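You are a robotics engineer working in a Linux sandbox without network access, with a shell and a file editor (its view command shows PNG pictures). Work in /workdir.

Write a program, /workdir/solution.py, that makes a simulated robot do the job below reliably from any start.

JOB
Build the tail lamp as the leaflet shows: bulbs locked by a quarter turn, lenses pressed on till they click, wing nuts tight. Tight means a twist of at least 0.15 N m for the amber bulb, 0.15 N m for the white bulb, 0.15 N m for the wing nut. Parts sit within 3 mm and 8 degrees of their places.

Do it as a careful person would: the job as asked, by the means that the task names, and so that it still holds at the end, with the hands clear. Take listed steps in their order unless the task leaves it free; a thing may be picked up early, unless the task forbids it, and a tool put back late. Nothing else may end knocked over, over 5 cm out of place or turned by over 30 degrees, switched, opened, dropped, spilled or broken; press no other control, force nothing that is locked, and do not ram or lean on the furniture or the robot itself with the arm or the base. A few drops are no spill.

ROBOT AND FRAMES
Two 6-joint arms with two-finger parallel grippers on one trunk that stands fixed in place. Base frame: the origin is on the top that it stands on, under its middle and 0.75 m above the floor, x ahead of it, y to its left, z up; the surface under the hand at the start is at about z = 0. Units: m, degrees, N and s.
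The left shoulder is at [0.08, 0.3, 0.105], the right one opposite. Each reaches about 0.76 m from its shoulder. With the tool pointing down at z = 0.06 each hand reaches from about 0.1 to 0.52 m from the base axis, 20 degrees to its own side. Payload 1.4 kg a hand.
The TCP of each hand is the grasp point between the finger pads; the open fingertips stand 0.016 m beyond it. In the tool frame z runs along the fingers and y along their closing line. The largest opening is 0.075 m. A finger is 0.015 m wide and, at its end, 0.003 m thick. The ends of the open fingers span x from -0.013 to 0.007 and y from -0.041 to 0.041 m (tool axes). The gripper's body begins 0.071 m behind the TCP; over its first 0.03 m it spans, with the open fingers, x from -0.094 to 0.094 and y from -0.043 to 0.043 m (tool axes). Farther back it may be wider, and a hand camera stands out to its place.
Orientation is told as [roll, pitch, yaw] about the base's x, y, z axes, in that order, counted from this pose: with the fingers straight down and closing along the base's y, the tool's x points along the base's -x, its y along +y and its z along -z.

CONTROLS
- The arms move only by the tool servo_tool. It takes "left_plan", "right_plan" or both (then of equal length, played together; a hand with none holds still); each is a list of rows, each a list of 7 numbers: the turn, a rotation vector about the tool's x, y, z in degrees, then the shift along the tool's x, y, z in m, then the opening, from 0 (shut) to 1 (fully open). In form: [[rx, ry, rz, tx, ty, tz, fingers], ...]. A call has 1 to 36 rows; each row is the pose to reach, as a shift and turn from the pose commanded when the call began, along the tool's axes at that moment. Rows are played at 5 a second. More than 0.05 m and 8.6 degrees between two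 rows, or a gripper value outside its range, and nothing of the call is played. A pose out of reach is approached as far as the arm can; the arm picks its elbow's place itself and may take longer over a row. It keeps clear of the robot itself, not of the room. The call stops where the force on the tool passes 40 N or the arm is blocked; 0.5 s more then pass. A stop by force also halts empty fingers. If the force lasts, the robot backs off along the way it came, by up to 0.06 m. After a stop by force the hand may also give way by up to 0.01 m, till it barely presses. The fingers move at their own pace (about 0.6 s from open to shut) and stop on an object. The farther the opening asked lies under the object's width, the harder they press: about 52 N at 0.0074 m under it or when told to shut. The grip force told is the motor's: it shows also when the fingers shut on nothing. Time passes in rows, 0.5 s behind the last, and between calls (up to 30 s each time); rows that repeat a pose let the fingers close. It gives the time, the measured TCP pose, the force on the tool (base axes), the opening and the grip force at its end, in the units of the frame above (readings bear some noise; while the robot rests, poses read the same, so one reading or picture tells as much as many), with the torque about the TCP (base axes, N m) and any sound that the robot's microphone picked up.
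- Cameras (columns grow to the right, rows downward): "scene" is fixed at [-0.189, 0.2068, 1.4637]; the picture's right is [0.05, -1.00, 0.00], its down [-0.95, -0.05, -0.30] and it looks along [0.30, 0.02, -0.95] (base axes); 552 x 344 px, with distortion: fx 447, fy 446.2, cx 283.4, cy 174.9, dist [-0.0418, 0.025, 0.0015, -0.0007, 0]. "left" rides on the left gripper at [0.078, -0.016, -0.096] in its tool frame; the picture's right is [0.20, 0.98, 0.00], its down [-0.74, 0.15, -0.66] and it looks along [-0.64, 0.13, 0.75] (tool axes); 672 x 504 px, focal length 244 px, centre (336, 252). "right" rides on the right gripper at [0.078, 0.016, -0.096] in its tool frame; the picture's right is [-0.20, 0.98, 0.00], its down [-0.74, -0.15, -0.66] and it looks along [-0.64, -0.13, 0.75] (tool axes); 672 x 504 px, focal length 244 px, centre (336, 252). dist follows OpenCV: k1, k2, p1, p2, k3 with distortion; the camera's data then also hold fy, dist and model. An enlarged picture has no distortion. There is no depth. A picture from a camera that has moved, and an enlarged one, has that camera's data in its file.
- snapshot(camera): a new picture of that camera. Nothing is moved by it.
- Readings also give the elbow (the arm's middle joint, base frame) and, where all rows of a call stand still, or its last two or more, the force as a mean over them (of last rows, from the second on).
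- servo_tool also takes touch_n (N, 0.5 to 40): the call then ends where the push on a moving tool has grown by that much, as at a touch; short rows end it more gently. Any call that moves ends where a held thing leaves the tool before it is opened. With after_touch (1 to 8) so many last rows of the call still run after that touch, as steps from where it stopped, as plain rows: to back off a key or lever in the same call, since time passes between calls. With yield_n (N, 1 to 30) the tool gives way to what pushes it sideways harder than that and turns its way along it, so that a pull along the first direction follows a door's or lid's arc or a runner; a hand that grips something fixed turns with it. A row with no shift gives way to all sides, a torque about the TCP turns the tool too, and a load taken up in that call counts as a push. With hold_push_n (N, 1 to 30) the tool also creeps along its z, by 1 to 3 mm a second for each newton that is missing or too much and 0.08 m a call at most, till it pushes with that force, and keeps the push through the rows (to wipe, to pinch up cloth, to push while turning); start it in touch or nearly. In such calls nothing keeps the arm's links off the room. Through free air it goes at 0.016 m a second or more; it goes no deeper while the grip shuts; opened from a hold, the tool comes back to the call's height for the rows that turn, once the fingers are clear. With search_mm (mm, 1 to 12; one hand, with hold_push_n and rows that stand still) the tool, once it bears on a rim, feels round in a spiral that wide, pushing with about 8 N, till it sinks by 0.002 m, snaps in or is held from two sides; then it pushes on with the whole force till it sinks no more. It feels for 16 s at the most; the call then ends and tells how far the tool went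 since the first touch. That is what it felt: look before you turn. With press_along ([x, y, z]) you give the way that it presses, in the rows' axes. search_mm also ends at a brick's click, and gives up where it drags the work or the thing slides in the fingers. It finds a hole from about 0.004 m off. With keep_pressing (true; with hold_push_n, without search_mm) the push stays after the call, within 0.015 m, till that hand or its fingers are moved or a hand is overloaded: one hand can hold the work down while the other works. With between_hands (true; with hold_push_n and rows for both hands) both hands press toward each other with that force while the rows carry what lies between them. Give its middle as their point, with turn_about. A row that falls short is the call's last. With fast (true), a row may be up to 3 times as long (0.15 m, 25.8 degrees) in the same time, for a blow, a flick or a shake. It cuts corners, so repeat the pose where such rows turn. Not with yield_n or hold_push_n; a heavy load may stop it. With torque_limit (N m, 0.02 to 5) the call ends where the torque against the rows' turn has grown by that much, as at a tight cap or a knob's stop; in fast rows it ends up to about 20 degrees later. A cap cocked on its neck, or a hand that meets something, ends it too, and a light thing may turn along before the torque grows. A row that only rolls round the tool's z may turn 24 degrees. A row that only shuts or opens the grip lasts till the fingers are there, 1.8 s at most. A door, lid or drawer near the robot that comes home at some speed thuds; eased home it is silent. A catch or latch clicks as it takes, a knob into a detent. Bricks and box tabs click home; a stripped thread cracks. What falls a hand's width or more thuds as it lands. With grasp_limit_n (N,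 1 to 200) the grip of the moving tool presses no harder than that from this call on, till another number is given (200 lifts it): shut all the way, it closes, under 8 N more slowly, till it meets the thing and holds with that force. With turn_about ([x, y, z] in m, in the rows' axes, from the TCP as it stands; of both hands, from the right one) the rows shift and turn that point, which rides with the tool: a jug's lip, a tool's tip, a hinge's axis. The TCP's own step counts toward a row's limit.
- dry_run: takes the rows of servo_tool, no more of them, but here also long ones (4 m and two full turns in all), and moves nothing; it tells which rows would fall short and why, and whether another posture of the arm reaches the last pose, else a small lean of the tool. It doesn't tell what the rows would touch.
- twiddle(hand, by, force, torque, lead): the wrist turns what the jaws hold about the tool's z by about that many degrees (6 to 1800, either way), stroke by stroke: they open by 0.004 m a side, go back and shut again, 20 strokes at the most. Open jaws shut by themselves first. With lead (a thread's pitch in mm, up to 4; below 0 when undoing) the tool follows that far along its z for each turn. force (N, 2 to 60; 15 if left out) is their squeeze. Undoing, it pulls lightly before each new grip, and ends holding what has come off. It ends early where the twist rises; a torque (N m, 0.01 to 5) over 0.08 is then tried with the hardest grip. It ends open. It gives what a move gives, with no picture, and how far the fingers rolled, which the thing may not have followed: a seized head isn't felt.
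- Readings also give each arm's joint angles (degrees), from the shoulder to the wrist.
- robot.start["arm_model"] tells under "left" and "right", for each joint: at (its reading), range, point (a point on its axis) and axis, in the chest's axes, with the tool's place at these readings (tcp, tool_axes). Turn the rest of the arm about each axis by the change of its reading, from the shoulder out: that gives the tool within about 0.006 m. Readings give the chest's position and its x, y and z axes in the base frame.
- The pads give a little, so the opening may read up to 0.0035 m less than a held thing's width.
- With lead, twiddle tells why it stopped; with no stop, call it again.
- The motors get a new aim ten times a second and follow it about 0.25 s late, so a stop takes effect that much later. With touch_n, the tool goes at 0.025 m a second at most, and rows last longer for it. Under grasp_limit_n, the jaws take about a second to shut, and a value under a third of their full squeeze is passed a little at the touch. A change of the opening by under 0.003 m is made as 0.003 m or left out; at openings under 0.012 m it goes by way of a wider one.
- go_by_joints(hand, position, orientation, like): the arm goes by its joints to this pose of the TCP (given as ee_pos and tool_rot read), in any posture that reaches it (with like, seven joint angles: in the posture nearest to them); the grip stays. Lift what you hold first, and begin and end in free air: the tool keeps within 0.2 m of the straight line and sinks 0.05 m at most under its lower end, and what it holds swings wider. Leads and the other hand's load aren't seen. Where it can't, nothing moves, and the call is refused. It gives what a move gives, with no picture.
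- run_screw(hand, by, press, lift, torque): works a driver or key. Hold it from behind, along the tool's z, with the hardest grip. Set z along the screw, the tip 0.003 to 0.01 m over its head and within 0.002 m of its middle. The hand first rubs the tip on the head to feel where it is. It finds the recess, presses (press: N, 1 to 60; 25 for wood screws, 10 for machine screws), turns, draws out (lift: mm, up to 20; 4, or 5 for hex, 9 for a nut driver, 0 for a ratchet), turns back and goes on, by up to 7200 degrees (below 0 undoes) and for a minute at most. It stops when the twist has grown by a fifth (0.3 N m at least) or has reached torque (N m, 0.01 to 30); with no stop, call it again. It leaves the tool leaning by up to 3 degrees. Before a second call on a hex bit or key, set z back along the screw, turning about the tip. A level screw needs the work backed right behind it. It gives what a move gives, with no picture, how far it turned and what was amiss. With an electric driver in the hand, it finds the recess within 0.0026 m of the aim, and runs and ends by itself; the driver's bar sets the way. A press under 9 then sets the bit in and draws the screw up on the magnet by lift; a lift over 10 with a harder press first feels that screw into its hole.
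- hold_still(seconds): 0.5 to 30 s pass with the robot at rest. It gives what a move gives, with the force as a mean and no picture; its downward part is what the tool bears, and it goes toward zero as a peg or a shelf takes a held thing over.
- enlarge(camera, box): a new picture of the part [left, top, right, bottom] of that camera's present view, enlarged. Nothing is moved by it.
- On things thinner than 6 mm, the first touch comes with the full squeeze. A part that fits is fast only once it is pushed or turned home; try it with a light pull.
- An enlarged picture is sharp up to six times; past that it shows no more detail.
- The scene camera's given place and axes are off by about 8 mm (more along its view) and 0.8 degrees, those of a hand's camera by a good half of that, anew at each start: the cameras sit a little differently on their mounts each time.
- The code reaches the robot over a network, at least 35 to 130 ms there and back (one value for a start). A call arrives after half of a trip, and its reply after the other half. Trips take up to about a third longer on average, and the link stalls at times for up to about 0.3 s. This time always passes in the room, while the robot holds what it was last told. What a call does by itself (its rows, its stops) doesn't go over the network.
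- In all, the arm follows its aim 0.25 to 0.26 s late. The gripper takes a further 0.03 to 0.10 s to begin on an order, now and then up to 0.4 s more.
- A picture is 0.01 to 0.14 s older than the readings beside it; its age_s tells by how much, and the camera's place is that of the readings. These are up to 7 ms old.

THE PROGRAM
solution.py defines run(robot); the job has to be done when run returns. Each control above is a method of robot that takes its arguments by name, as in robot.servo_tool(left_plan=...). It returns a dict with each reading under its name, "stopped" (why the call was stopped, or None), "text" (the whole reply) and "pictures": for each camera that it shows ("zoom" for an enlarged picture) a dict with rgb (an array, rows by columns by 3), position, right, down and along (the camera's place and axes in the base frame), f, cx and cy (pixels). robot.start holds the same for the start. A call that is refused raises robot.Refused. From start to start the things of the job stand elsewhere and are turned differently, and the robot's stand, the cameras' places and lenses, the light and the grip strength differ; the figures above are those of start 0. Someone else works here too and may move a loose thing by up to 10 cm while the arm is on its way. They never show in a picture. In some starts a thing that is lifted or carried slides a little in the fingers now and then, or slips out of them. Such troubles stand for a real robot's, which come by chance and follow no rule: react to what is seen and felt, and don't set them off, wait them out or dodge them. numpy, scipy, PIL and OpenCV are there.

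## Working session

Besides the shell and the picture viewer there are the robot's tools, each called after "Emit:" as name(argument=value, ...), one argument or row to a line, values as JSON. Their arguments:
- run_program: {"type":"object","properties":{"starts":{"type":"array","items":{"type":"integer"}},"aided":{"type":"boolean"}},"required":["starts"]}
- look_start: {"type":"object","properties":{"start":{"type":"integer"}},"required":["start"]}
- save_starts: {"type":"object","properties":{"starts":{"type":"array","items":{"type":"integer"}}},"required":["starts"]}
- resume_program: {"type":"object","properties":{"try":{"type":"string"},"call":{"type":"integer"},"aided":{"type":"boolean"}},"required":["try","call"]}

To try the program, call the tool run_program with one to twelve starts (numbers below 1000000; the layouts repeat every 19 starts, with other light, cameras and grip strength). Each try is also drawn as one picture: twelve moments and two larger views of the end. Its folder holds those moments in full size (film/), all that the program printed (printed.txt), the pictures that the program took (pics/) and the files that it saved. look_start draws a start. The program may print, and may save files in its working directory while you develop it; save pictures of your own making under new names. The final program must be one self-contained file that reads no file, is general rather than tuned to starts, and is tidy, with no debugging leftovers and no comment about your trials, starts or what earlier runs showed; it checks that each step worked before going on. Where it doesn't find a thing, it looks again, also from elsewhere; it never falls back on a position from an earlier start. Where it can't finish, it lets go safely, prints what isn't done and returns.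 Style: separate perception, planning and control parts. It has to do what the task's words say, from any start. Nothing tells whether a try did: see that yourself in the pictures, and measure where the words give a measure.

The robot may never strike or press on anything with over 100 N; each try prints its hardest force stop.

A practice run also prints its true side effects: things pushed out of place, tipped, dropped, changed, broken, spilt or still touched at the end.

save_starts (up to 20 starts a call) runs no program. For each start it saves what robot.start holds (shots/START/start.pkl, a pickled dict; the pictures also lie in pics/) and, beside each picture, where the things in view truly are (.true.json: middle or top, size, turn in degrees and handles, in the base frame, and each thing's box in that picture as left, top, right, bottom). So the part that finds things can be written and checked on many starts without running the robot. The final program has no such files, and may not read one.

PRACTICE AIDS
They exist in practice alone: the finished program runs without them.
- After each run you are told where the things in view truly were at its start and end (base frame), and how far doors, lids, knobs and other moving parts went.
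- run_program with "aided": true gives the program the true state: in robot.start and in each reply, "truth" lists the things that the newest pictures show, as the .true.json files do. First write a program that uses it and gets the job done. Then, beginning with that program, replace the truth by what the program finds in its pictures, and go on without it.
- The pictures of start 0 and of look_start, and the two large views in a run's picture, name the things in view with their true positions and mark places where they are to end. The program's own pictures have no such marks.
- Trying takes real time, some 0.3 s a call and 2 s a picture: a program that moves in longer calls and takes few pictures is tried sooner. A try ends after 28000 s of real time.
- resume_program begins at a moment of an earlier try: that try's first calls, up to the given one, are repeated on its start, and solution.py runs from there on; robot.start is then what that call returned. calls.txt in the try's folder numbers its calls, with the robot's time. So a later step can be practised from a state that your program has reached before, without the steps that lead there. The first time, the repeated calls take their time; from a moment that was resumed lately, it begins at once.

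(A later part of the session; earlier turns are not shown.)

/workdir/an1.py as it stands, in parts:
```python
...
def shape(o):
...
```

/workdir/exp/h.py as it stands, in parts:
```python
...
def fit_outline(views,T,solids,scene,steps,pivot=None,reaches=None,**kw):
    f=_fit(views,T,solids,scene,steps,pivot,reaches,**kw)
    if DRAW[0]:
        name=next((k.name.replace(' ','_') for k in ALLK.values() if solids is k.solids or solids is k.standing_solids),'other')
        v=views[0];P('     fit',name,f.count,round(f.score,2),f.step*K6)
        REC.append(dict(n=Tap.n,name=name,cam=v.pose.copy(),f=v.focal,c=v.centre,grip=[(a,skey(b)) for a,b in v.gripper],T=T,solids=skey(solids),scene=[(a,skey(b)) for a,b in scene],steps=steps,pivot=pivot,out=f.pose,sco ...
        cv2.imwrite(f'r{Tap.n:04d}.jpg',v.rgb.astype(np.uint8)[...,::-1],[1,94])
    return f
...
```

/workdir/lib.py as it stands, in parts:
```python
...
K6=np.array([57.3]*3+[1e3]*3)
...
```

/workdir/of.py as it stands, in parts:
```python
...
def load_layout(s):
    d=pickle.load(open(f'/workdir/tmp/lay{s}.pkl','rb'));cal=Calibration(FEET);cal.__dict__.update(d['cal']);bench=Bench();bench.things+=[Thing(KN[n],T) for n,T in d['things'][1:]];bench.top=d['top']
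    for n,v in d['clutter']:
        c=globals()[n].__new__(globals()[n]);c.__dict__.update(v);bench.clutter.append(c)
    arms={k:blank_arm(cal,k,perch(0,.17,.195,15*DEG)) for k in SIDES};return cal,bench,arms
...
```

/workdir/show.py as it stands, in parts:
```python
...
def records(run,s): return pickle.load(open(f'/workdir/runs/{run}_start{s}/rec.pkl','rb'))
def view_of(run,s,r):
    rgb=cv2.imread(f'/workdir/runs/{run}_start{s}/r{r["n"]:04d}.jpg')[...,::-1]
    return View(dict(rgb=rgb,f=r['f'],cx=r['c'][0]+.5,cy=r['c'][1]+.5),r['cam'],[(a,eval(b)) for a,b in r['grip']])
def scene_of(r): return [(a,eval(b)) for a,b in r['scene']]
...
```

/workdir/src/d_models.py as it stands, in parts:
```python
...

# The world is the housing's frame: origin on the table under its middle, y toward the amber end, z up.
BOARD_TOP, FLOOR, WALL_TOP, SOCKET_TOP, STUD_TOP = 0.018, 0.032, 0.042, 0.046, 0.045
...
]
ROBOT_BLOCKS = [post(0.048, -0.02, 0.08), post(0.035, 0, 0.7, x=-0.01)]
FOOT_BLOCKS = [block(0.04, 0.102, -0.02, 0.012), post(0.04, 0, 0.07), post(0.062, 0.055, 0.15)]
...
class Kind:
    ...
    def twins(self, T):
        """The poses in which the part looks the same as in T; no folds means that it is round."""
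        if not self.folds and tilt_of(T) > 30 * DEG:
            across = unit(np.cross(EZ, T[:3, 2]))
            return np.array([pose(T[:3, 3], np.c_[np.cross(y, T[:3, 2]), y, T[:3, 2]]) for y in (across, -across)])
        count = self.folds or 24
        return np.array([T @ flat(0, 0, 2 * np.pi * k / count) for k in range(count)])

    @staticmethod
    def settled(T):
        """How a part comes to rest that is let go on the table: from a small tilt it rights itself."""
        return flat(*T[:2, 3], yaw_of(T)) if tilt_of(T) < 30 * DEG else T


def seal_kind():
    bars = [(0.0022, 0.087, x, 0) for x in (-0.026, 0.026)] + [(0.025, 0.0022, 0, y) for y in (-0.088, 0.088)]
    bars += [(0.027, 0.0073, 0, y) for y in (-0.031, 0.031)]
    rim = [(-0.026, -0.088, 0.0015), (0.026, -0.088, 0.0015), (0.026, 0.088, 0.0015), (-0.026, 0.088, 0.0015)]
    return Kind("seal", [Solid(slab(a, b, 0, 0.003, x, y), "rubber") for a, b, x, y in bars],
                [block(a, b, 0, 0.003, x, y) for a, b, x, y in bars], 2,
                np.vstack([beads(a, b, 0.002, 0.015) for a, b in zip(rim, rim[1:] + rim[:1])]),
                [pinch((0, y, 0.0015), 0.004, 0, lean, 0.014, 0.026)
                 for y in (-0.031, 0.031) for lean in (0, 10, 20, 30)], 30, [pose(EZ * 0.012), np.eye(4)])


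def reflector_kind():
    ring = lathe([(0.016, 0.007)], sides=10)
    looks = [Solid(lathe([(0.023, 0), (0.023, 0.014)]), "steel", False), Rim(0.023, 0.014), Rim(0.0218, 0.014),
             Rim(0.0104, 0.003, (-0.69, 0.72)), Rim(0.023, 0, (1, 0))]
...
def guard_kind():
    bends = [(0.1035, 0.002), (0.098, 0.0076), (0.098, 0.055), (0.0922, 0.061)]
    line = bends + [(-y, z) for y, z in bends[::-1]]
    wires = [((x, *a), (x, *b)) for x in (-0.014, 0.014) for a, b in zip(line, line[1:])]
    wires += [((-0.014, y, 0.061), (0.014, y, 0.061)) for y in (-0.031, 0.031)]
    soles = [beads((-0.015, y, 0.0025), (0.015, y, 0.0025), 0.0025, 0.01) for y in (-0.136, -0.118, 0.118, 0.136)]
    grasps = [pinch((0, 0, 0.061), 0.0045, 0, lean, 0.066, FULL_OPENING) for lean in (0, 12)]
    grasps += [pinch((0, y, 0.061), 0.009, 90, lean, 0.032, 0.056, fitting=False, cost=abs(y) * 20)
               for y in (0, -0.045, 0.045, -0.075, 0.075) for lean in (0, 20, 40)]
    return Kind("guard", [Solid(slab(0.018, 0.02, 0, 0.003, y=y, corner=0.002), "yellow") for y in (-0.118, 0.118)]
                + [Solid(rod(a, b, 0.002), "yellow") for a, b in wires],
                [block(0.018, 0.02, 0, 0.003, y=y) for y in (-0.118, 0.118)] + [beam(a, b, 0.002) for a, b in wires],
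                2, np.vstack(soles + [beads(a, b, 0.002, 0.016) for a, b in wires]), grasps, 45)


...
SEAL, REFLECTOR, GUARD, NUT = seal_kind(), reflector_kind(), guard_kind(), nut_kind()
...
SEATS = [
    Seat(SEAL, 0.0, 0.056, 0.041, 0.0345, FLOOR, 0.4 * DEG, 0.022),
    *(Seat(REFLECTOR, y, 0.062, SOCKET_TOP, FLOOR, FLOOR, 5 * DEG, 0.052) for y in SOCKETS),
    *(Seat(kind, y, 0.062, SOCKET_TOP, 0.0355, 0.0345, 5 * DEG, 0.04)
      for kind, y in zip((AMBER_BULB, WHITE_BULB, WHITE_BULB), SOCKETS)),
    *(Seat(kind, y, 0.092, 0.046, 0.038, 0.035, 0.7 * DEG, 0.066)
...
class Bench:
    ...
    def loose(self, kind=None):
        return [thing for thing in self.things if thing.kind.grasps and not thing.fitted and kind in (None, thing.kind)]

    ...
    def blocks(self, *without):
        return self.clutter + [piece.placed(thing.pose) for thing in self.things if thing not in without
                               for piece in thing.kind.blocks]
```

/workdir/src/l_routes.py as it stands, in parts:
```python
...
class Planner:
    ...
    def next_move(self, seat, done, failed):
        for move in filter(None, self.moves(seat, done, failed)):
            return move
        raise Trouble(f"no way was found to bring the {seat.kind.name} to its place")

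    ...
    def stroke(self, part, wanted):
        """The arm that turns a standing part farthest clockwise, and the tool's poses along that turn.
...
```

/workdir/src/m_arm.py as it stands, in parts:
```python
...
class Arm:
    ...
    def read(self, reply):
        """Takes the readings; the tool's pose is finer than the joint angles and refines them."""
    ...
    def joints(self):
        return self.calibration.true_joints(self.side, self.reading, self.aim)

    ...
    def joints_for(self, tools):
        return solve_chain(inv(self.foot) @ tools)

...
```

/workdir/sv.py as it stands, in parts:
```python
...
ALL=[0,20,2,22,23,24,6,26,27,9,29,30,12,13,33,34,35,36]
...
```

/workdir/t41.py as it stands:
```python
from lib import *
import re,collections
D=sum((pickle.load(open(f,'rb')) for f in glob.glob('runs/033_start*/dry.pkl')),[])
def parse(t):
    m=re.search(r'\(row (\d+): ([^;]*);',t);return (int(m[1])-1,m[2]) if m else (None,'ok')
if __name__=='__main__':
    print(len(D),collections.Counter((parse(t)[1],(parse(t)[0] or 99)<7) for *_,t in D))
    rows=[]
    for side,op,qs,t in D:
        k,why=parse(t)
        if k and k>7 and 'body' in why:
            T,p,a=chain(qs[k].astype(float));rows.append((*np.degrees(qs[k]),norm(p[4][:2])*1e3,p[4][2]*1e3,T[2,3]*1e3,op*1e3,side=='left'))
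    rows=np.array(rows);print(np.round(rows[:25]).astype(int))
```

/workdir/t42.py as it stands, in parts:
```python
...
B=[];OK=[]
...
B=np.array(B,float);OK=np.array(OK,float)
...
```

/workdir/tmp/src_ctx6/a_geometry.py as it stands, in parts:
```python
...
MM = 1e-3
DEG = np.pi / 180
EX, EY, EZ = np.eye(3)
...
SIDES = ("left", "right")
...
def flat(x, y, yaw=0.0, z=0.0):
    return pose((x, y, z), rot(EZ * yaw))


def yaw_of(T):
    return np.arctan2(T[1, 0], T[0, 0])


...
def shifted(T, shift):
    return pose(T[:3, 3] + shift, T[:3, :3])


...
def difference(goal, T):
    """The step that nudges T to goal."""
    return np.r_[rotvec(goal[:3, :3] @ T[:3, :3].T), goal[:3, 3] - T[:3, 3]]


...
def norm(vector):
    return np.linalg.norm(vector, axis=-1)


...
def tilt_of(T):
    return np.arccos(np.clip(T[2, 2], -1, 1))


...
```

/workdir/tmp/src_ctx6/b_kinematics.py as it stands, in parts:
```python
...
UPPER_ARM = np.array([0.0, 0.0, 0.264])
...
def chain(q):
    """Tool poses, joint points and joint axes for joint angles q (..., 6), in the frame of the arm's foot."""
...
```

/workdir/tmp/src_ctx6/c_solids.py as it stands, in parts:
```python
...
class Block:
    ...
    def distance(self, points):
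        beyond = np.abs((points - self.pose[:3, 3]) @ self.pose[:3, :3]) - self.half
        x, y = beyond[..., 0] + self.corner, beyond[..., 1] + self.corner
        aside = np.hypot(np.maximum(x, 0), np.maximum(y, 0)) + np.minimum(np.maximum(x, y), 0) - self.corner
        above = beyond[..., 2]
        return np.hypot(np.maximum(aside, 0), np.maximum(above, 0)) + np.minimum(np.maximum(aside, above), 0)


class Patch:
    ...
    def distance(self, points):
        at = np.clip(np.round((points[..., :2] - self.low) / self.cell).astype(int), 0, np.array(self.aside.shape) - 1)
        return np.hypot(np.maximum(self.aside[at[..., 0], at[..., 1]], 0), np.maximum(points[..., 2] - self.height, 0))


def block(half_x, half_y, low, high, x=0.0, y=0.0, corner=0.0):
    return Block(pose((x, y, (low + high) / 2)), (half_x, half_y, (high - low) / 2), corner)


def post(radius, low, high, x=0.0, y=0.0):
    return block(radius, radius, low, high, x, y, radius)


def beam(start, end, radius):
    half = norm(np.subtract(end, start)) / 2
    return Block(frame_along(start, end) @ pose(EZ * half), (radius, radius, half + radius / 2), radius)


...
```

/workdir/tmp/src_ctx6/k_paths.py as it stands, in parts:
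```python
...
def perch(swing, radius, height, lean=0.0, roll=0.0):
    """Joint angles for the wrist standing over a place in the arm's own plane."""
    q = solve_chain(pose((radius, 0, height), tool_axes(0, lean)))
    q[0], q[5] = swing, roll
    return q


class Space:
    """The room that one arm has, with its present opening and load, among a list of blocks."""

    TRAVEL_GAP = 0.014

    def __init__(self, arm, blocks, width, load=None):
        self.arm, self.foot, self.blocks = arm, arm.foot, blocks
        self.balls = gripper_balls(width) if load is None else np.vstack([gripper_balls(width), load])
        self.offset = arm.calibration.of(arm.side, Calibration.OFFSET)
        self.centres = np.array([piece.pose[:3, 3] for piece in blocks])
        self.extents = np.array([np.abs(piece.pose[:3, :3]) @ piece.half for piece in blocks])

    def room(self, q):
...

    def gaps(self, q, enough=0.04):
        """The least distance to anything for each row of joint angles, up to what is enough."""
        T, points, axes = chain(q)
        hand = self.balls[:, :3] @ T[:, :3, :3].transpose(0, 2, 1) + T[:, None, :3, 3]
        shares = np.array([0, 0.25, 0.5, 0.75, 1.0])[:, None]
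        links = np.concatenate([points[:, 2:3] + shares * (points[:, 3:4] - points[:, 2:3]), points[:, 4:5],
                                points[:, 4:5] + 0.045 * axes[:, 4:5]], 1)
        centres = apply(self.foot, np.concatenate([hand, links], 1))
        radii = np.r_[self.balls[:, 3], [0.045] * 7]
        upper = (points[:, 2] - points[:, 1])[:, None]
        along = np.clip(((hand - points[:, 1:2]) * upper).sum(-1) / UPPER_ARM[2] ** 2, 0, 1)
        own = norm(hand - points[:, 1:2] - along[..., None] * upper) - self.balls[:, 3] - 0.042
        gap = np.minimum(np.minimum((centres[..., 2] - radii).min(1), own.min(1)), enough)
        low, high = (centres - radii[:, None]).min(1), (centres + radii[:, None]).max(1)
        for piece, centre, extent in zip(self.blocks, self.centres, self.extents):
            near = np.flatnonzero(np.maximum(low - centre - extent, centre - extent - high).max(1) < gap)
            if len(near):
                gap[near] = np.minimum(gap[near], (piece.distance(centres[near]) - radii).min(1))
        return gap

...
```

```bash
cd /workdir && cat t45.py; echo ------; cat t42.py; echo -----; cat exp/d2.py; echo ----; cat t35.py; ls runs | tail -30
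```

```text
from t42 import *
from scipy.optimize import least_squares
def prep2(X):
    T,p,a=chain(X[:,:6]);Z=np.tile(np.eye(4),(len(X),1,1));Z[:,:3,:3]=axis_turns(2,X[:,0]);U=Z.copy();U[:,:3,:3]=Z[:,:3,:3]@axis_turns(1,X[:,1]);U[:,:3,3]=p[:,1]
    return T,np.linalg.inv(Z)@T,np.linalg.inv(U)@T,X[:,6],X[:,7]
def box(c,mid,half,rad):
    b=np.abs(c-mid)-(half-rad);return norm(np.maximum(b,0))+np.minimum(b.max(-1),0)-rad
def cyl(c,r,top,x=0):
    a=np.hypot(c[...,0]-x,c[...,1])-r;b=c[...,2]-top;return np.hypot(np.maximum(a,0),np.maximum(b,0))+np.minimum(np.maximum(a,b),0)
# sphere: x,y,z,r ; mode 0 plain, 1 mirrored by side, 2 pair, 3 pair with opening
S0=[(.085,-.016,-.1,.04,1),(.05,-.008,-.115,.03,1),(-.044,0,-.16,.055,0),(-.044,0,-.11,.055,0),(-.08,.04,-.075,.035,2),(-.01,.04,-.075,.035,2),(0,.002,.01,.025,3),(-.03,.008,-.035,.03,3),(-.07,.015,-.055,.03,3),(-.044,0,-.22,.05,0),(0,.01,-.04,.03,3)]
mode=np.array([s[4] for s in S0]);n=len(S0);S0=np.array(S0)[:,:4]
O0=np.array([.036,.1,.02, .036,.06, .01,.095,.04,.04,.045,.03, .03,.03,.0,.025, .04,-.07,0])
def dists(x,P):
    T,TZ,TU,s,op=P;S=x[:4*n].reshape(n,4);o=x[4*n:];L=[];R=[]
    for k in range(n):
        for sg in((1,-1) if mode[k]>1 else (1,)):
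            y=S[k,1]*(s if mode[k]==1 else 1+0*s)+(op/2 if mode[k]==3 else 0);L.append(np.stack([S[k,0]+0*s,y*sg,S[k,2]+0*s],1));R.append(S[k,3])
    L=np.stack(L,1);f=lambda T:L@T[:,:3,:3].transpose(0,2,1)+T[:,None,:3,3];c,z,u=f(T),f(TZ),f(TU)
    tr=c-np.stack([o[16]+0*s,-s*.3,0*s],1)[:,None]
    return np.stack([box(c,0,o[0:3],0),cyl(c,o[3],o[4]),box(z,np.array([o[5],0,o[6]]),o[7:10],o[10]),box(u,np.array([o[13],0,.14]),np.r_[o[11:13],.16],o[14]),cyl(tr,o[15],2)],-1)-np.array(R)[None,:,None]
if __name__=='__main__':
    PB,PO=prep2(B),prep2(OK[::4]);x=np.r_[S0.ravel(),O0];x0=x.copy()
    for tau in(.004,.001,.0003):
        def f(x):
            sm=lambda d:(lambda m:m-tau*np.log(np.exp(-(d-m[:,None,None])/tau).sum((1,2))))(d.min((1,2)))
            return np.r_[sm(dists(x,PB))/.003,np.minimum(sm(dists(x,PO)),0)/.003,(x-x0)/.01]
        x=least_squares(f,x,loss='soft_l1',max_nfev=15).x;d=dists(x,PB);r=d.min((1,2))
        print(tau,np.percentile(r,[0,1,5,25,50,75,95,99,100])*1e3)
    print(np.round(x[:4*n].reshape(n,4)*1e3),x[4*n:]*1e3);k=d.reshape(len(d),-1).argmin(1);print(np.bincount(k,minlength=d[0].size).reshape(d[0].shape).T);np.save('tmp/self.npy',x)
------
from t41 import *
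B=[];OK=[]
for side,op,qs,t in D:
    k,why=parse(t);s=1 if side=='left' else -1;qs=qs.astype(float)
    if k and k>8 and 'body' in why:
        m=float(re.search(r'short by ([\d.]+) m',t)[1]);step=norm(np.diff(chain(qs[k-1:k+1])[0][:,:3,3],axis=0))[0]
        B.append(np.r_[qs[k]+(qs[k-1]-qs[k])*m/step,s,op,m/step])
        if k>10: OK.append(np.r_[qs[k-3],s,op])
    elif k is None: OK.append(np.r_[qs[-1],s,op])
B=np.array(B,float);OK=np.array(OK,float)
def prep(X):
    T,p,a=chain(X[:,:6]);return T,p,X[:,6],X[:,7]
-----
def experiment(job):
    R=job.eyes.robot.r;rng=np.random.default_rng(int(abs(R.start['left_ee_pos'][0])*1e6+abs(R.start['right_ee_pos'][1])*1e4));out=[]
    for side in SIDES:
        arm=job.arms[side];other=job.planner.other(arm);ow=1 if side=='left' else -1
        arm.take_aim();other.take_aim()
        other.steer([perch(-ow*70*DEG,.17,.16)]);arm.steer([perch(0,.3,.12)])
        for op in (0.075,0.03):
          arm.grip(op);n=0
          while n<450:
            q1=rng.uniform(-135,135)*DEG;pitch=rng.uniform(-55,55)*DEG;q5=rng.uniform(-50,50)*DEG;q6=rng.uniform(-115,115)*DEG;h=rng.uniform(.012,.09) if rng.random()<.7 else rng.uniform(.09,.24)
            if np.cos(pitch)*np.cos(q5)<.5: continue
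            Rm=axis_turns(1,pitch)@axis_turns(0,q5)@TOOL_DOWN@axis_turns(2,q6);dz=(Rm@TOOL)[2]
            qs=solve_chain(np.array([pose(np.array([r,0,h-dz])+Rm@TOOL,Rm) for r in np.arange(.33,.01,-.006)]));qs[:,0]=q1
            ok=joint_room(qs)>1*DEG
            if ok.sum()<8: continue
            a=ok.argmax();b=a+(np.r_[ok[a:],False].argmin());qs=qs[a:b]
            if len(qs)>30: qs=qs[np.round(np.linspace(0,len(qs)-1,30)).astype(int)]
            qs=np.vstack([np.linspace(arm.aim,qs[0],8)[1:-1],qs]);steps=inv(chain(arm.aim)[0])@chain(qs)[0]
            try: r=R.dry_run(**{side+'_plan':np.c_[rotvec(steps)/DEG,steps[:,:3,3],np.full(len(qs),op/FULL_OPENING)].tolist()})
            except R.Refused as e: P('ref',str(e)[:100]);n+=1;continue
            out.append((side,op,qs.astype(np.float32),r['text']));n+=1
    pickle.dump(out,open('dry.pkl','wb'));job.withdraw=lambda:None
----
from of import *
def simulate(cal,bench,arms):
    pl=Planner(bench,cal,arms);out=[];bad=[]
    for seat in SEATS:
        o=''
        for k in range(8):
            try: m=pl.next_move(seat,[])
            except Trouble as e:
                part=bench.loose(seat.kind)[0];bad.append((str(e),np.round(part.middle*1e3).tolist(),round(yaw_of(part.pose)/DEG)));o+='XXX';break
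            part=m.part;o+=('' if part.kind is seat.kind else '['+part.kind.name+']')+m.arm.side[0]
            if isinstance(m,Shove): o+='SHOVE ';part.pose=shifted(part.pose,m.way*.8);continue
            o+=f"{[x is m.grasp for x in part.kind.grasps].index(True)} "
            if m.final: break
            part.pose=part.kind.settled(m.target)
        else: bad.append(('loop',seat.kind.name));part=bench.loose(seat.kind)[0]
        part.pose=flat(0,seat.y,0,seat.home);part.fitted=True
        if part.kind.turning_grasps:
            try: a,w=pl.stroke(part,(180 if part.kind is NUT else 120)*DEG);o+=f'<{a.side[0]}{len(w)*7.5-7.5:.0f}>'
            except Trouble as e: o+='<XXX>';bad.append((str(e),))
        out.append(o.strip())
    return out,bad
if __name__=='__main__':
  for s in map(int,sys.argv[1:]) if sys.argv[1:] else ALL:
    t=time.time();out,bad=simulate(*load_layout(s))
    print(s,round(time.time()-t),'|'.join(out));[print('      ',b) for b in bad];sys.stdout.flush()
029_start6
029_start9
030_start20
030_start22
030_start23
030_start24
030_start26
030_start27
030_start29
030_start30
030_start33
030_start34
030_start35
030_start36
031_start38
031_start39
031_start40
031_start41
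031_start42
031_start43
031_start44
031_start45
031_start46
031_start47
031_start48
031_start49
032_start39
033_start39
033_start41
033_start42
```

```bash
cd /workdir && cat t41.py of.py && cat > t46.py <<'EOF'
from t42 import *
from scipy.optimize import least_squares
def box(c,mid,half):
    b=np.abs(c-mid)-half;return norm(np.maximum(b,0))+np.minimum(b.max(-1),0)
# x,y,z,r,mode
S0=[(.083,-.017,-.111,.039,1),(.043,-.01,-.12,.032,1),(-.044,0,-.155,.05,0),(-.045,0,-.075,.064,0),(0,0,.003,.032,3),(-.035,.004,-.033,.037,3),(-.077,.007,-.066,.044,3),(-.006,.011,-.062,.041,3)]
mode=np.array([s[4] for s in S0]);n=len(S0);S0=np.array(S0)[:,:4]
O0=np.array([.017,.087,.047,.034,.015])
def prep2(X):
    T,p,a=chain(X[:,:6]);return T,p,X[:,6],X[:,7]
def dists(x,P):
    T,p,s,op=P;S=x[:4*n].reshape(n,4);o=x[4*n:];L=[];R=[]
    for k in range(n):
        for sg in((1,-1) if mode[k]>1 else (1,)):
            y=S[k,1]*(s if mode[k]==1 else (mode[k]>1)+0*s)+(op/2 if mode[k]==3 else 0);L.append(np.stack([S[k,0]+0*s,y*sg,S[k,2]+0*s],1));R.append(S[k,3])
    L=np.stack(L,1);c=L@T[:,:3,:3].transpose(0,2,1)+T[:,None,:3,3]
    up=(p[:,2]-p[:,1])[:,None];al=np.clip(((c-p[:,1:2])*up).sum(-1)/.264**2,0,1)
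    return np.stack([box(c,0,o[0:3]),norm(c-p[:,1:2]*(.55,.55,1))-o[3],norm(c-p[:,1:2]-al[...,None]*up)-o[4]],-1)-np.array(R)[None,:,None]
if __name__=='__main__':
    PB,PO=prep2(B),prep2(OK[::2]);x=np.r_[S0.ravel(),O0];x0=x.copy();print(len(B),len(OK))
    print(np.percentile(dists(x,PB).min((1,2)),[0,1,5,25,50,75,95,99,100])*1e3)
    for tau in(.002,.0003):
        def f(x):
            sm=lambda d:(lambda m:m-tau*np.log(np.exp(-(d-m[:,None,None])/tau).sum((1,2))))(d.min((1,2)))
            return np.r_[sm(dists(x,PB))/.003,np.minimum(sm(dists(x,PO)),0)/.003,(x-x0)/.01]
        x=least_squares(f,x,loss='soft_l1',max_nfev=15).x;d=dists(x,PB);r=d.min((1,2))
        print(tau,np.percentile(r,[0,1,5,25,50,75,95,99,100])*1e3)
    print(np.round(x[:4*n].reshape(n,4)*1e3),x[4*n:]*1e3);k=d.reshape(len(d),-1).argmin(1);print(np.bincount(k,minlength=d[0].size).reshape(d[0].shape).T)
    for j in np.argsort(-r)[:12]: print(np.round(B[j,:6]/DEG),B[j,6:],round(r[j]*1e3,1),divmod(k[j],3),np.round(chain(B[j,:6])[0][:3,3]*1e3))
EOF
time python3 t46.py
```

```text
from lib import *
import re,collections
D=sum((pickle.load(open(f,'rb')) for f in glob.glob('runs/033_start*/dry.pkl')),[])
def parse(t):
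    m=re.search(r'\(row (\d+): ([^;]*);',t);return (int(m[1])-1,m[2]) if m else (None,'ok')
if __name__=='__main__':
    print(len(D),collections.Counter((parse(t)[1],(parse(t)[0] or 99)<7) for *_,t in D))
    rows=[]
    for side,op,qs,t in D:
        k,why=parse(t)
        if k and k>7 and 'body' in why:
            T,p,a=chain(qs[k].astype(float));rows.append((*np.degrees(qs[k]),norm(p[4][:2])*1e3,p[4][2]*1e3,T[2,3]*1e3,op*1e3,side=='left'))
    rows=np.array(rows);print(np.round(rows[:25]).astype(int))
"""offline job from a recorded survey"""
from sv import *
class NoRobot: start=None
def blank_arm(cal,side,reading,aim=None,width=.075):
    a=Arm.__new__(Arm);a.side,a.calibration,a.reading,a.aim,a.width,a.opening,a.load,a.correction=side,cal,reading,reading if aim is None else aim,width,width,None,np.eye(4);return a
def offline(s):
    d=survey(s);cal=Calibration(FEET);cal.fingertips=d['tips'];cal.solve();bench=Bench();eyes=Eyes(None,bench,cal);scout=Scout(bench,cal,eyes)
    shots=[Shot(blank_arm(cal,v['side'],v['reading'],v['aim'],v['width']),blank_arm(cal,SIDES[1-SIDES.index(v['side'])],v['other']),mkview(cal,v)) for v in d['views']]
    return d,cal,bench,scout,shots
KN={k.name:k for k in STOCK+[LAMP]}
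def save_layout(s,cal,bench): pickle.dump(dict(cal=cal.__dict__,things=[(t.kind.name,t.pose) for t in bench.things],top=bench.top,clutter=[(type(c).__name__,c.__dict__) for c in bench.clutter]),open(f'/workdir/tmp/lay{s}.pkl','wb'))
def load_layout(s):
    d=pickle.load(open(f'/workdir/tmp/lay{s}.pkl','rb'));cal=Calibration(FEET);cal.__dict__.update(d['cal']);bench=Bench();bench.things+=[Thing(KN[n],T) for n,T in d['things'][1:]];bench.top=d['top']
    for n,v in d['clutter']:
        c=globals()[n].__new__(globals()[n]);c.__dict__.update(v);bench.clutter.append(c)
    arms={k:blank_arm(cal,k,perch(0,.17,.195,15*DEG)) for k in SIDES};return cal,bench,arms
def plot(cal,bench,c=.003,extra=()):
    xs,ys=np.arange(.45,-.42,-c),np.arange(.62,-.8,-c);im=np.full((len(xs),len(ys),3),235,np.uint8)
    def lay(blocks,z,col):
        P=np.stack(np.broadcast_arrays(xs[:,None],ys[None],z),-1)
        if blocks: im[np.min([b.distance(P) for b in blocks],0)<.0015]=col
    for z,col in((.01,(190,190,255)),(.04,(130,130,255)),(.1,(70,70,200)),(.5,(0,0,90))): lay(bench.clutter,z,col)
    lay(cal.fixed_blocks(),.005,(0,0,0))
    for t in bench.things:
        for so in t.kind.looks(t.pose):
            if so.radius:
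                p=apply(t.pose,so.points);cv2.fillConvexPoly(im,np.round(cv2.convexHull(np.c_[(.62-p[:,1])/c,(.45-p[:,0])/c].astype(np.float32))).astype(np.int32),[int(v*.85) for v in list(COLOURS.values())[so.material]])
    for p in extra: cv2.circle(im,(int((.62-p[1])/c),int((.45-p[0])/c)),2,(255,0,255),-1)
    return im
3489 4120
[-28.35 -11.05  -5.99  -1.69   0.7    3.26   8.76 151.45 225.25]
0.002 [-28.65 -10.65  -6.36  -2.11   0.37   2.7    7.14 148.11 209.66]
0.0003 [-28.84 -11.    -6.5   -2.37   0.08   2.36   6.89 147.85 211.5 ]
[[  85.  -18. -112.   39.]
 [  42.  -10. -114.   33.]
 [ -45.   -0. -172.   54.]
 [ -34.    0.  -78.   68.]
 [  -0.    1.    3.   34.]
 [ -34.    5.  -33.   38.]
 [ -77.   10.  -64.   44.]
 [  -4.   15.  -60.   39.]] [16.09 85.77 46.26 32.36 18.59]
[[208   0  12  20 215 187  39  45 111 109 106 101]
 [516  46 202 238  51  44  20  20 169 159 238 262]
 [358   0   8   0   0   0   0   0   1   3   0   1]]
[ 98. -10. 119.  23. -29.  75.] [-1.    0.07  1.17] 211.5 (np.int64(2), np.int64(2)) [-12. 395. 172.]
[102.  -9. 120.  30. -35.  94.] [-1.    0.07  0.92] 204.3 (np.int64(2), np.int64(2)) [-23. 385. 159.]
[ 92.   6.  95.  66.   8. -74.] [-1.    0.03  1.5 ] 199.0 (np.int64(2), np.int64(2)) [  8. 343. 140.]
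[ 97. -13. 121.  32. -15. 107.] [-1.    0.03  0.75] 198.1 (np.int64(2), np.int64(2)) [-45. 377. 160.]
[ 93.   2. 135.  -8.  -9.  62.] [-1.    0.07  0.83] 197.6 (np.int64(2), np.int64(0)) [-31. 417.  62.]
[-79.  -3. 133.   2.  -7. -80.] [1.   0.03 0.83] 195.0 (np.int64(2), np.int64(2)) [  18. -404.   97.]
[ 98.   1. 111.  54. -30. 100.] [-1.    0.03  0.25] 194.6 (np.int64(2), np.int64(2)) [ -4. 343. 104.]
[ 91.   1. 136. -10.  25. -69.] [-1.    0.03  1.08] 194.2 (np.int64(2), np.int64(0)) [-43. 418.  69.]
[-87.  -3. 129.   8. -20.  61.] [1.   0.07 0.42] 192.6 (np.int64(0), np.int64(0)) [  -1. -400.   87.]
[-76.  -6. 132.  12.  13. -62.] [1.   0.03 0.92] 188.9 (np.int64(2), np.int64(2)) [  89. -363.   74.]
[-69.  15. 131.   1. -48. -89.] [1.   0.07 1.67] 188.8 (np.int64(10), np.int64(0)) [ -15. -389.   61.]
[ 76.  16. 135. -17.  27.  82.] [-1.    0.07  1.  ] 186.9 (np.int64(2), np.int64(0)) [-16. 421.  30.]
real	0m18.760s
user	0m20.117s
sys	0m1.778s
```

```bash
cd /workdir && cp -r src src_031 && python3 - <<'EOF'
import re
def sub(f,a,b,n=1):
    s=open(f).read();assert s.count(a)>=1,(f,a);open(f,'w').write(s.replace(a,b) if n==0 else s.replace(a,b,n))
f='src/d_models.py'
sub(f,'''# The world is the housing's frame''','''def guarded_balls(side, width):
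    """The hand with the room round it that the robot keeps clear of the arm's own foot and upper arm."""
    outward = -1 if side == "left" else 1
    body = MM * np.array([(85, 18 * outward, -112, 39), (42, 10 * outward, -114, 33), (-45, 0, -172, 54), (-34, 0, -78, 68)])
    finger = MM * np.array([(0, 1, 3, 34), (-34, 5, -33, 38), (-77, 10, -64, 44), (-4, 15, -60, 39)]) + (0, width / 2, 0, 0)
    return np.vstack([body, finger, finger * (1, -1, 1, 1)])


# The world is the housing's frame''')
sub(f,'''ROBOT_BLOCKS = [post(0.048, -0.02, 0.08), post(0.035, 0, 0.7, x=-0.01)]''','''ROBOT_BLOCKS = [post(0.06, -0.02, 0.09), post(0.05, 0, 0.7, x=-0.01)]''')
sub(f,'''                [block(0.018, 0.02, 0, 0.003, y=y) for y in (-0.118, 0.118)] + [beam(a, b, 0.002) for a, b in wires],
''','''                [block(0.018, 0.02, 0, 0.003, y=y) for y in (-0.118, 0.118)]
                + [block(0.016, 0.1, 0, 0.057, corner=0.002), block(0.016, 0.096, 0, 0.063)],
''')
f='src/k_paths.py'
sub(f,'''    TRAVEL_GAP = 0.014
''','''    TRAVEL_GAP, OWN_GAP = 0.014, 0.01
''')
sub(f,'''        self.offset = arm.calibration.of''','''        self.guarded = guarded_balls(arm.side, width)
        self.offset = arm.calibration.of''')
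sub(f,'''    def gaps(self, q, enough=0.04):
        """The least distance to anything for each row of joint angles, up to what is enough."""
        T, points, axes = chain(q)
        hand = self.balls[:, :3] @ T[:, :3, :3].transpose(0, 2, 1) + T[:, None, :3, 3]
''','''    @staticmethod
    def ride(balls, q):
        """The centres of balls that ride with the tool, their distances from the upper arm's axis, and the joints."""
        T, points, axes = chain(q)
        centres = balls[:, :3] @ T[:, :3, :3].transpose(0, 2, 1) + T[:, None, :3, 3]
        upper, spokes = (points[:, 2] - points[:, 1])[:, None], centres - points[:, 1:2]
        along = np.clip((spokes * upper).sum(-1) / UPPER_ARM[2] ** 2, 0, 1)
        return centres, norm(spokes - along[..., None] * upper), points, axes

    def leeway(self, q):
        """How far the hand is from where the robot would stop it short of the arm's own foot, shoulder or upper arm."""
        centres, from_upper, points, _ = self.ride(self.guarded, q - self.offset)
        distances = [block(0.016, 0.086, -0.05, 0.046).distance(centres), from_upper - 0.019,
                     norm(centres - points[:, 1:2] * (0.55, 0.55, 1)) - 0.032]
        return (np.min(distances, 0) - self.guarded[:, 3]).min(1)

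    def gaps(self, q, enough=0.04):
        """The least distance to anything for each row of joint angles, up to what is enough."""
        hand, from_upper, points, axes = self.ride(self.balls, q)
''')
sub(f,'''        upper = (points[:, 2] - points[:, 1])[:, None]
        along = np.clip(((hand - points[:, 1:2]) * upper).sum(-1) / UPPER_ARM[2] ** 2, 0, 1)
        own = norm(hand - points[:, 1:2] - along[..., None] * upper) - self.balls[:, 3] - 0.042
        gap = np.minimum(np.minimum((centres[..., 2] - radii).min(1), own.min(1)), enough)
''','''        gap = np.min([(centres[..., 2] - radii).min(1), (from_upper - self.balls[:, 3]).min(1) - 0.042,
                      self.leeway(q) - self.OWN_GAP, np.full(len(q), enough)], 0)
''')
EOF
cat > t35.py <<'EOF'
from of import *
def simulate(cal,bench,arms):
    pl=Planner(bench,cal,arms);out=[];bad=[]
    for seat in SEATS:
        o='';done=[]
        for k in range(8):
            try: m=pl.next_move(seat,done,[])
            except Trouble as e:
                part=bench.loose(seat.kind)[0];bad.append((str(e),np.round(part.middle*1e3).tolist(),round(yaw_of(part.pose)/DEG)));o+='XXX';break
            done.append(m);part=m.part;o+=('' if part.kind is seat.kind else '['+part.kind.name+']')+m.arm.side[0]
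            lw=Space(m.arm,pl.blocks(),m.grasp.opening if isinstance(m,Hop) else 0).leeway(m.arm.joints_for(np.array([m.start,shifted(m.start,EZ*.035)]+([m.target@m.grasp.tool] if isinstance(m,Hop) else [])))).min()*1e3
            if isinstance(m,Shove): o+=f'SHOVE({lw:.0f}) ';part.pose=shifted(part.pose,m.way*.8);continue
            o+=f"{[x is m.grasp for x in part.kind.grasps].index(True)}"+(f'({lw:.0f})' if lw<25 else '')+('_' if part.kind is NUT and tilt_of(m.target)>1 else '')+' '
            if m.final: break
            part.pose=part.kind.settled(m.target)
        else: bad.append(('loop',seat.kind.name));part=bench.loose(seat.kind)[0]
        part.pose=flat(0,seat.y,0,seat.home);part.fitted=True
        if part.kind.turning_grasps and not os.environ.get('NS'):
            try: a,w=pl.stroke(part,(180 if part.kind is NUT else 120)*DEG);o+=f'<{a.side[0]}{len(w)*7.5-7.5:.0f}>'
            except Trouble as e: o+='<XXX>';bad.append((str(e),))
        out.append(o.strip())
    return out,bad
if __name__=='__main__':
  for s in map(int,sys.argv[1:]) if sys.argv[1:] else ALL:
    t=time.time();out,bad=simulate(*load_layout(s))
    print(s%19,round(time.time()-t),'|'.join(out));[print('      ',b) for b in bad];sys.stdout.flush()
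EOF
head -12 lib.py; cat build.py
cat > t47.py <<'EOF'
from of import *
cal,bench,arms=load_layout(0);pl=Planner(bench,cal,arms)
for side in SIDES:
  sp=Space(arms[side],pl.blocks(),.075)
  for r,h,l in((.17,.195,15),(.17,.195,30),(.17,.16,0),(.14,.16,0),(.15,.13,0),(.19,.16,0)):
    print(side,r,h,l,np.round([sp.leeway(perch(0,r,h,l*DEG,ro*DEG)[None])[0]*1e3 for ro in(-110,-90,-45,0,45,90,110)]))
EOF
python3 t47.py
```

```text
import glob,pickle,json,time,sys
for _f in sorted(glob.glob('/workdir/src/*.py')): exec(compile(open(_f).read(),_f,'exec'))
from dev import start,truth,loadpic
from PIL import Image
np.set_printoptions(precision=2,suppress=True,linewidth=170)
K6=np.array([57.3]*3+[1e3]*3)
def draw(view,T,solids,scene=(),sc=1.5,reach=4,im=None):
    if im is None: im=cv2.resize(view.rgb.astype(np.uint8),None,fx=sc,fy=sc,interpolation=cv2.INTER_CUBIC)
    o=Outline(view,T,solids,scene,4)
    if len(o.points):
        d,w=o.edges(reach)
        for p,e,t in zip(o.pixels,d,w):
import glob,sys
src=''.join(open(f).read() for f in sorted(glob.glob('/workdir/src/*.py')))
def build(*extra):
    return src+''.join('\n\n'+open('/workdir/'+e).read() for e in extra)
if __name__=='__main__':
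    open('/workdir/solution.py','w').write(build(*sys.argv[1:]));compile(build(*sys.argv[1:]),'solution.py','exec')
left 0.17 0.195 15 [107. 116.  99.  46.  98. 115. 105.]
left 0.17 0.195 30 [106. 113.  99.  44.  97. 113. 104.]
left 0.17 0.16 0 [ 97. 105.  85.  40.  86. 104.  95.]
left 0.14 0.16 0 [77. 79. 58. 28. 58. 85. 75.]
left 0.15 0.13 0 [76. 80. 57. 25. 58. 81. 74.]
left 0.19 0.16 0 [109. 117. 103.  47.  99. 117. 107.]
right 0.17 0.195 15 [107. 118.  97.  48. 101. 118. 109.]
right 0.17 0.195 30 [105. 115.  95.  46. 100. 115. 106.]
right 0.17 0.16 0 [ 97. 107.  87.  41.  87. 107.  98.]
right 0.14 0.16 0 [77. 86. 59. 29. 59. 82. 78.]
right 0.15 0.13 0 [76. 82. 60. 26. 60. 81. 77.]
right 0.19 0.16 0 [109. 119.  98.  49. 105. 120. 110.]
```

```bash
cd /workdir && diff -rq src src_031; sed -i 's/^from of import \*/from of import *\nimport os/' t35.py; (NS=1 timeout 560 python3 t35.py 0 20 2 22 23 24 6 26 27 > tmp/r1.txt 2>&1 &  NS=1 timeout 560 python3 t35.py 9 29 30 12 13 33 34 35 36 > tmp/r2.txt 2>&1; wait); cat tmp/r1.txt tmp/r2.txt | cut -c1-260
```

```text
Files src/d_models.py and src_031/d_models.py differ
Files src/k_paths.py and src_031/k_paths.py differ
0 13 l0|l0|l0|l0|l8|l8|l8|l1|l1|l0|l1|l10 l0|l11(24) l0
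1 22 l5|l1|l1|r0|l1|l9|l8|rSHOVE(27) rSHOVE(44) r2(23) l1|r1|r1|r1|l9 l0|rSHOVE(21) rSHOVE(55) l14_ r9 r0
2 23 [guard]r1 l5|l0|l1|l1|l8|l11|l38 l7|[guard]r0 rSHOVE(25) r1(21)|r1|r1|r1|r10 l0|r10 r0
3 15 l4|l0|l0|l1|r11|l9|l8|l1|r0 l1|l1|r1 l1|l9 l0|l9 l1
4 16 l4|l0|l0|l0|l9|l1|l8|l1|r1|r1|r3 l1|r9 l0|l16_ r9 r0
5 16 l1|l0|l0|l1|l9|l9|l8|l1|r0 l1|r1|r1 l1|l9 l0|l15_ l9 l1
6 27 l0|r0|r1|l1(18)|l15 r7|l10(12)|l29 r7|r1|r7 l1|r1|r1|r15_ r11 r0|r15_ r11 r0
7 15 l5|l0|l0|l2|r10|l9|l8|l2|r1|l1|r1 l1|l9 l0|r9 r0
8 26 l5|l0|r1|l1|lSHOVE(19) l9(18)|l12|l31 l7|r1(21)|r1|r1|r1|l9 l0|r15_ l10 r0
9 26 l0|l0|l0|l1|l81 l11|l13 r9|l38 l7|r2 l1|l1|l0|l1|l10 l0|lSHOVE(31) l12_ r10 l0
10 23 r1|r1|r0|l1 r0|l13 r7|r9|l13 r7|r4(20) r1|r1|r1|r1|l9 l0|r12_ l10 r0
11 17 l4|l0|l0|l1|l66(19) l7|l11|l11|r0 l1|r1|r1|r3 l1|l9 l0|r9 r0
12 22 l4|l0|l0|l1(16)|l0|l8|l38 l9|r1 l1|r1|r1|r3 l1|r14_ r10 l0|l15_ r10 r0
13 17 r1|r0|r0|l1 r0|l8|l9|r8|r1|r1|r0|r1|r11(11) r1|r14_ l10 r0
14 22 l5|l0|r0|l1|r16 r9|l1|l8|r4 l1|r1|r1|r1|r14_ r10 l0|l15_ r10 r0
15 30 l5|l1|l1(22)|l1|l13 r7|l13 r7|lSHOVE(106) l6|[white lens]r0 rSHOVE(20) rSHOVE(37) r4(15) l1|r1|r1|r3 l1|r8 l0|r11 r0
16 23 r1|r0|r0|r1|l34 r7|l8|l13 r7|r1|r1|r0(14)|r1|r15_ r10 l0|r16_ l10 r0
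17 16 l5|l1|r1(22)|l1|l9|l8|l13 r7|r1|r1|r1|r1|r4|r9 r0
```

```bash
cd /workdir && cat show.py && cat > t48.py <<'EOF'
from show import *
for s in range(38,50):
    if not glob.glob(f'runs/031_start{s}/rec.pkl'): continue
    k=0
    for r,v,so,sc in records('031',s,lambda r:r['name']=='wing_nut' and tilt_of(r['T'])>1 and r['steps'].shape[1]==6 and r['T'][2,3]<.009):
        k+=1
        if k>6: break
        ax=np.r_[r['T'][:3,2],0,0,0];t=time.time()
        f=fit_outline([v],r['T'],so,sc,np.c_[r['steps'],10*DEG*ax],r['pivot'])
        print(s,r['n'],round(r['score'],2),round(f.score,2),f.count,'roll',round(f.step@ax/DEG,1),f.step[2:]*K6[2:],(difference(r['out'],r['T'])*K6)[2:],round(time.time()-t,1))
EOF
```

```text
"""python3 show.py RUN START cols scale n1 n2-n3 ... [raw] -> tmp/a.png : recorded pictures with the fitted outlines"""
from lib import *
ALLK={k.name:k for k in STOCK+[LAMP]}
def records(run,s): return pickle.load(open(f'/workdir/runs/{run}_start{s}/rec.pkl','rb'))
def view_of(run,s,r):
    rgb=cv2.imread(f'/workdir/runs/{run}_start{s}/r{r["n"]:04d}.jpg')[...,::-1]
    return View(dict(rgb=rgb,f=r['f'],cx=r['c'][0]+.5,cy=r['c'][1]+.5),r['cam'],[(a,eval(b)) for a,b in r['grip']])
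def scene_of(r): return [(a,eval(b)) for a,b in r['scene']]
def pic(run,s,n,R=None,raw=False):
    R=[r for r in (R or records(run,s)) if r['n']==n];v=view_of(run,s,R[0]);sc=672/v.rgb.shape[1]
    im=cv2.resize(v.rgb.astype(np.uint8),None,fx=sc,fy=sc,interpolation=cv2.INTER_CUBIC);last={}
    for r in R:
        k=(r['name'],tuple(np.round(r['T'][:3,3],2)))
        if k not in last or r['score']>last[k]['score']+.15: last[k]=r
    for r in last.values():
        if not raw: draw(view_of(run,s,r),r['out'],eval(r['solids']),scene_of(r),sc,im=im)
    cv2.putText(im,f'{s}:{n} '+' '.join(f"{r['name'][:9]} {r['score']:.2f}" for r in last.values()),(3,18),0,.6,(255,0,255),2);return im
if __name__=='__main__':
    a=sys.argv[1:];raw='raw' in a;a=[x for x in a if x!='raw'];run,s0,cols,sc=a[0],a[1],int(a[2]),float(a[3]);ims=[]
    for p in a[4:]:
        s=s0
        if ':' in p: s,p=p.split(':')
        R=records(run,s);lo,hi=map(int,(p.split('-')*2)[:2])
        ims+=[pic(run,s,n,R,raw) for n in sorted({r['n'] for r in R if lo<=r['n']<=hi})]
    grid(ims,cols,sc=sc);print(len(ims))
```

```bash
cd /workdir && cat > t48.py <<'EOF'
from show import *
for s in range(38,50):
    if not glob.glob(f'runs/031_start{s}/rec.pkl'): continue
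    R=[r for r in records('031',s) if r['name']=='wing_nut' and tilt_of(r['T'])>1 and r['steps'].shape[1]==6 and abs(r['T'][2,3]-.0065)<1e-4 and abs(r['T'][2,2])<1e-4]
    for r in R[:8]:
        v=view_of('031',s,r);ax=np.r_[r['T'][:3,2],0,0,0];t=time.time()
        f=fit_outline([v],r['T'],eval(r['solids']),scene_of(r),np.c_[r['steps'],10*DEG*ax],r['pivot'])
        print(s,r['n'],round(r['score'],2),round(f.score,2),f.count,'roll',round(f.step@ax/DEG,1),f.step[2:]*K6[2:],(difference(r['out'],r['T'])*K6)[2:],round(time.time()-t,1))
EOF
python3 t48.py
```

```text
38 548 0.75 0.74 149 roll 0.3 [ 0.6  -0.19 -0.07 -1.71] [ 0.55 -0.26 -0.01 -1.62] 0.1
38 551 0.81 0.8 148 roll 0.9 [ 0.11  0.3   0.07 -1.19] [-0.06  0.3   0.1  -0.97] 0.0
38 785 0.8 0.81 149 roll 1.0 [-0.31  0.1   0.13 -1.8 ] [-0.14  0.08  0.12 -1.81] 0.0
38 788 0.84 0.82 137 roll 0.3 [ 0.08 -0.8  -0.24 -0.14] [ 0.36 -0.77 -0.24 -0.13] 0.0
38 1515 0.19 0.28 137 roll -15.9 [ 8.42  1.17 -3.79  8.74] [10.01  0.89 -3.65  5.58] 0.1
41 676 0.73 0.7 147 roll 2.7 [-1.08 -0.02 -0.39 -0.54] [-0.05  0.03 -0.57 -0.96] 0.1
41 679 0.79 0.74 138 roll 0.1 [ 0.42  1.01  0.24 -0.13] [ 0.6   1.09  0.3  -0.09] 0.1
41 897 0.79 0.77 149 roll -1.0 [ 1.19  0.19 -0.44 -0.45] [ 0.81  0.23 -0.54 -0.59] 0.0
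41 900 0.82 0.82 136 roll -0.0 [ 0.72 -0.17  0.36 -0.04] [ 0.67 -0.07  0.36 -0.02] 0.0
42 573 0.83 0.8 147 roll -2.2 [ 1.52  0.27  1.06 -0.5 ] [ 0.54  0.27  1.05 -0.43] 0.0
42 576 0.82 0.76 136 roll -0.0 [ 0.36 -1.07 -1.7  -1.16] [ 0.34 -1.14 -1.69 -1.17] 0.0
42 806 0.73 0.73 146 roll 0.4 [-0.6   0.1   0.14  0.07] [-0.8   0.2   0.09  0.11] 0.1
42 809 0.76 0.75 138 roll 0.6 [ 0.16  0.3  -0.32 -0.09] [-0.17  0.4  -0.2   0.01] 0.0
44 980 0.71 0.7 151 roll -1.3 [ 0.51  0.41 -0.02  0.01] [-0.02  0.49 -0.05 -0.17] 0.1
44 983 0.83 0.78 137 roll -0.0 [-0.03 -0.16  0.67  0.48] [ 0.01 -0.18  0.67  0.49] 0.0
44 1207 0.83 0.86 153 roll -3.2 [-0.15  0.34 -0.29  0.49] [-0.44  0.05 -0.29 -0.7 ] 0.0
44 1210 0.81 0.78 144 roll -0.5 [-0.34 -0.01  0.23 -0.43] [-0.53 -0.09  0.24 -0.49] 0.0
44 1225 0.41 0.9 144 roll -18.8 [ 6.24  0.11 -0.63 -0.26] [-1.54  1.   -1.32 -1.35] 0.0
44 1232 0.42 0.88 144 roll -18.6 [ 7.14  0.17  0.19 -0.41] [ 0.05  0.76 -0.16 -1.21] 0.0
44 1239 0.39 0.88 143 roll -18.4 [ 6.96  0.25  0.33 -0.5 ] [ 0.29  0.75 -0.14 -0.99] 0.0
44 1246 0.34 0.88 142 roll -18.6 [ 9.24 -0.4   0.54 -0.25] [ 7.49  1.04  0.62 -0.04] 0.0
49 633 0.81 0.79 149 roll 1.6 [-1.36 -0.56 -0.7   0.21] [-0.95 -0.69 -0.79  0.15] 0.0
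49 636 0.87 0.86 138 roll 0.1 [-0.34 -0.29  0.42  0.03] [-0.19 -0.35  0.44  0.04] 0.0
49 860 0.88 0.87 149 roll -2.5 [ 1.86  0.9   0.17 -0.78] [ 1.01  0.94  0.43 -1.29] 0.0
49 863 0.85 0.82 138 roll 0.2 [-0.43 -1.08 -1.05  0.  ] [-0.15 -1.16 -1.35  0.1 ] 0.0
49 1147 0.2 0.23 139 roll -21.0 [ 5.21  2.62 -0.62  2.29] [-11.38   2.03  -1.81   2.2 ] 0.1
49 1371 0.19 0.21 129 roll -5.5 [14.62 -3.14 -0.86 -4.08] [13.66 -3.39  0.87 -2.76] 0.1
```

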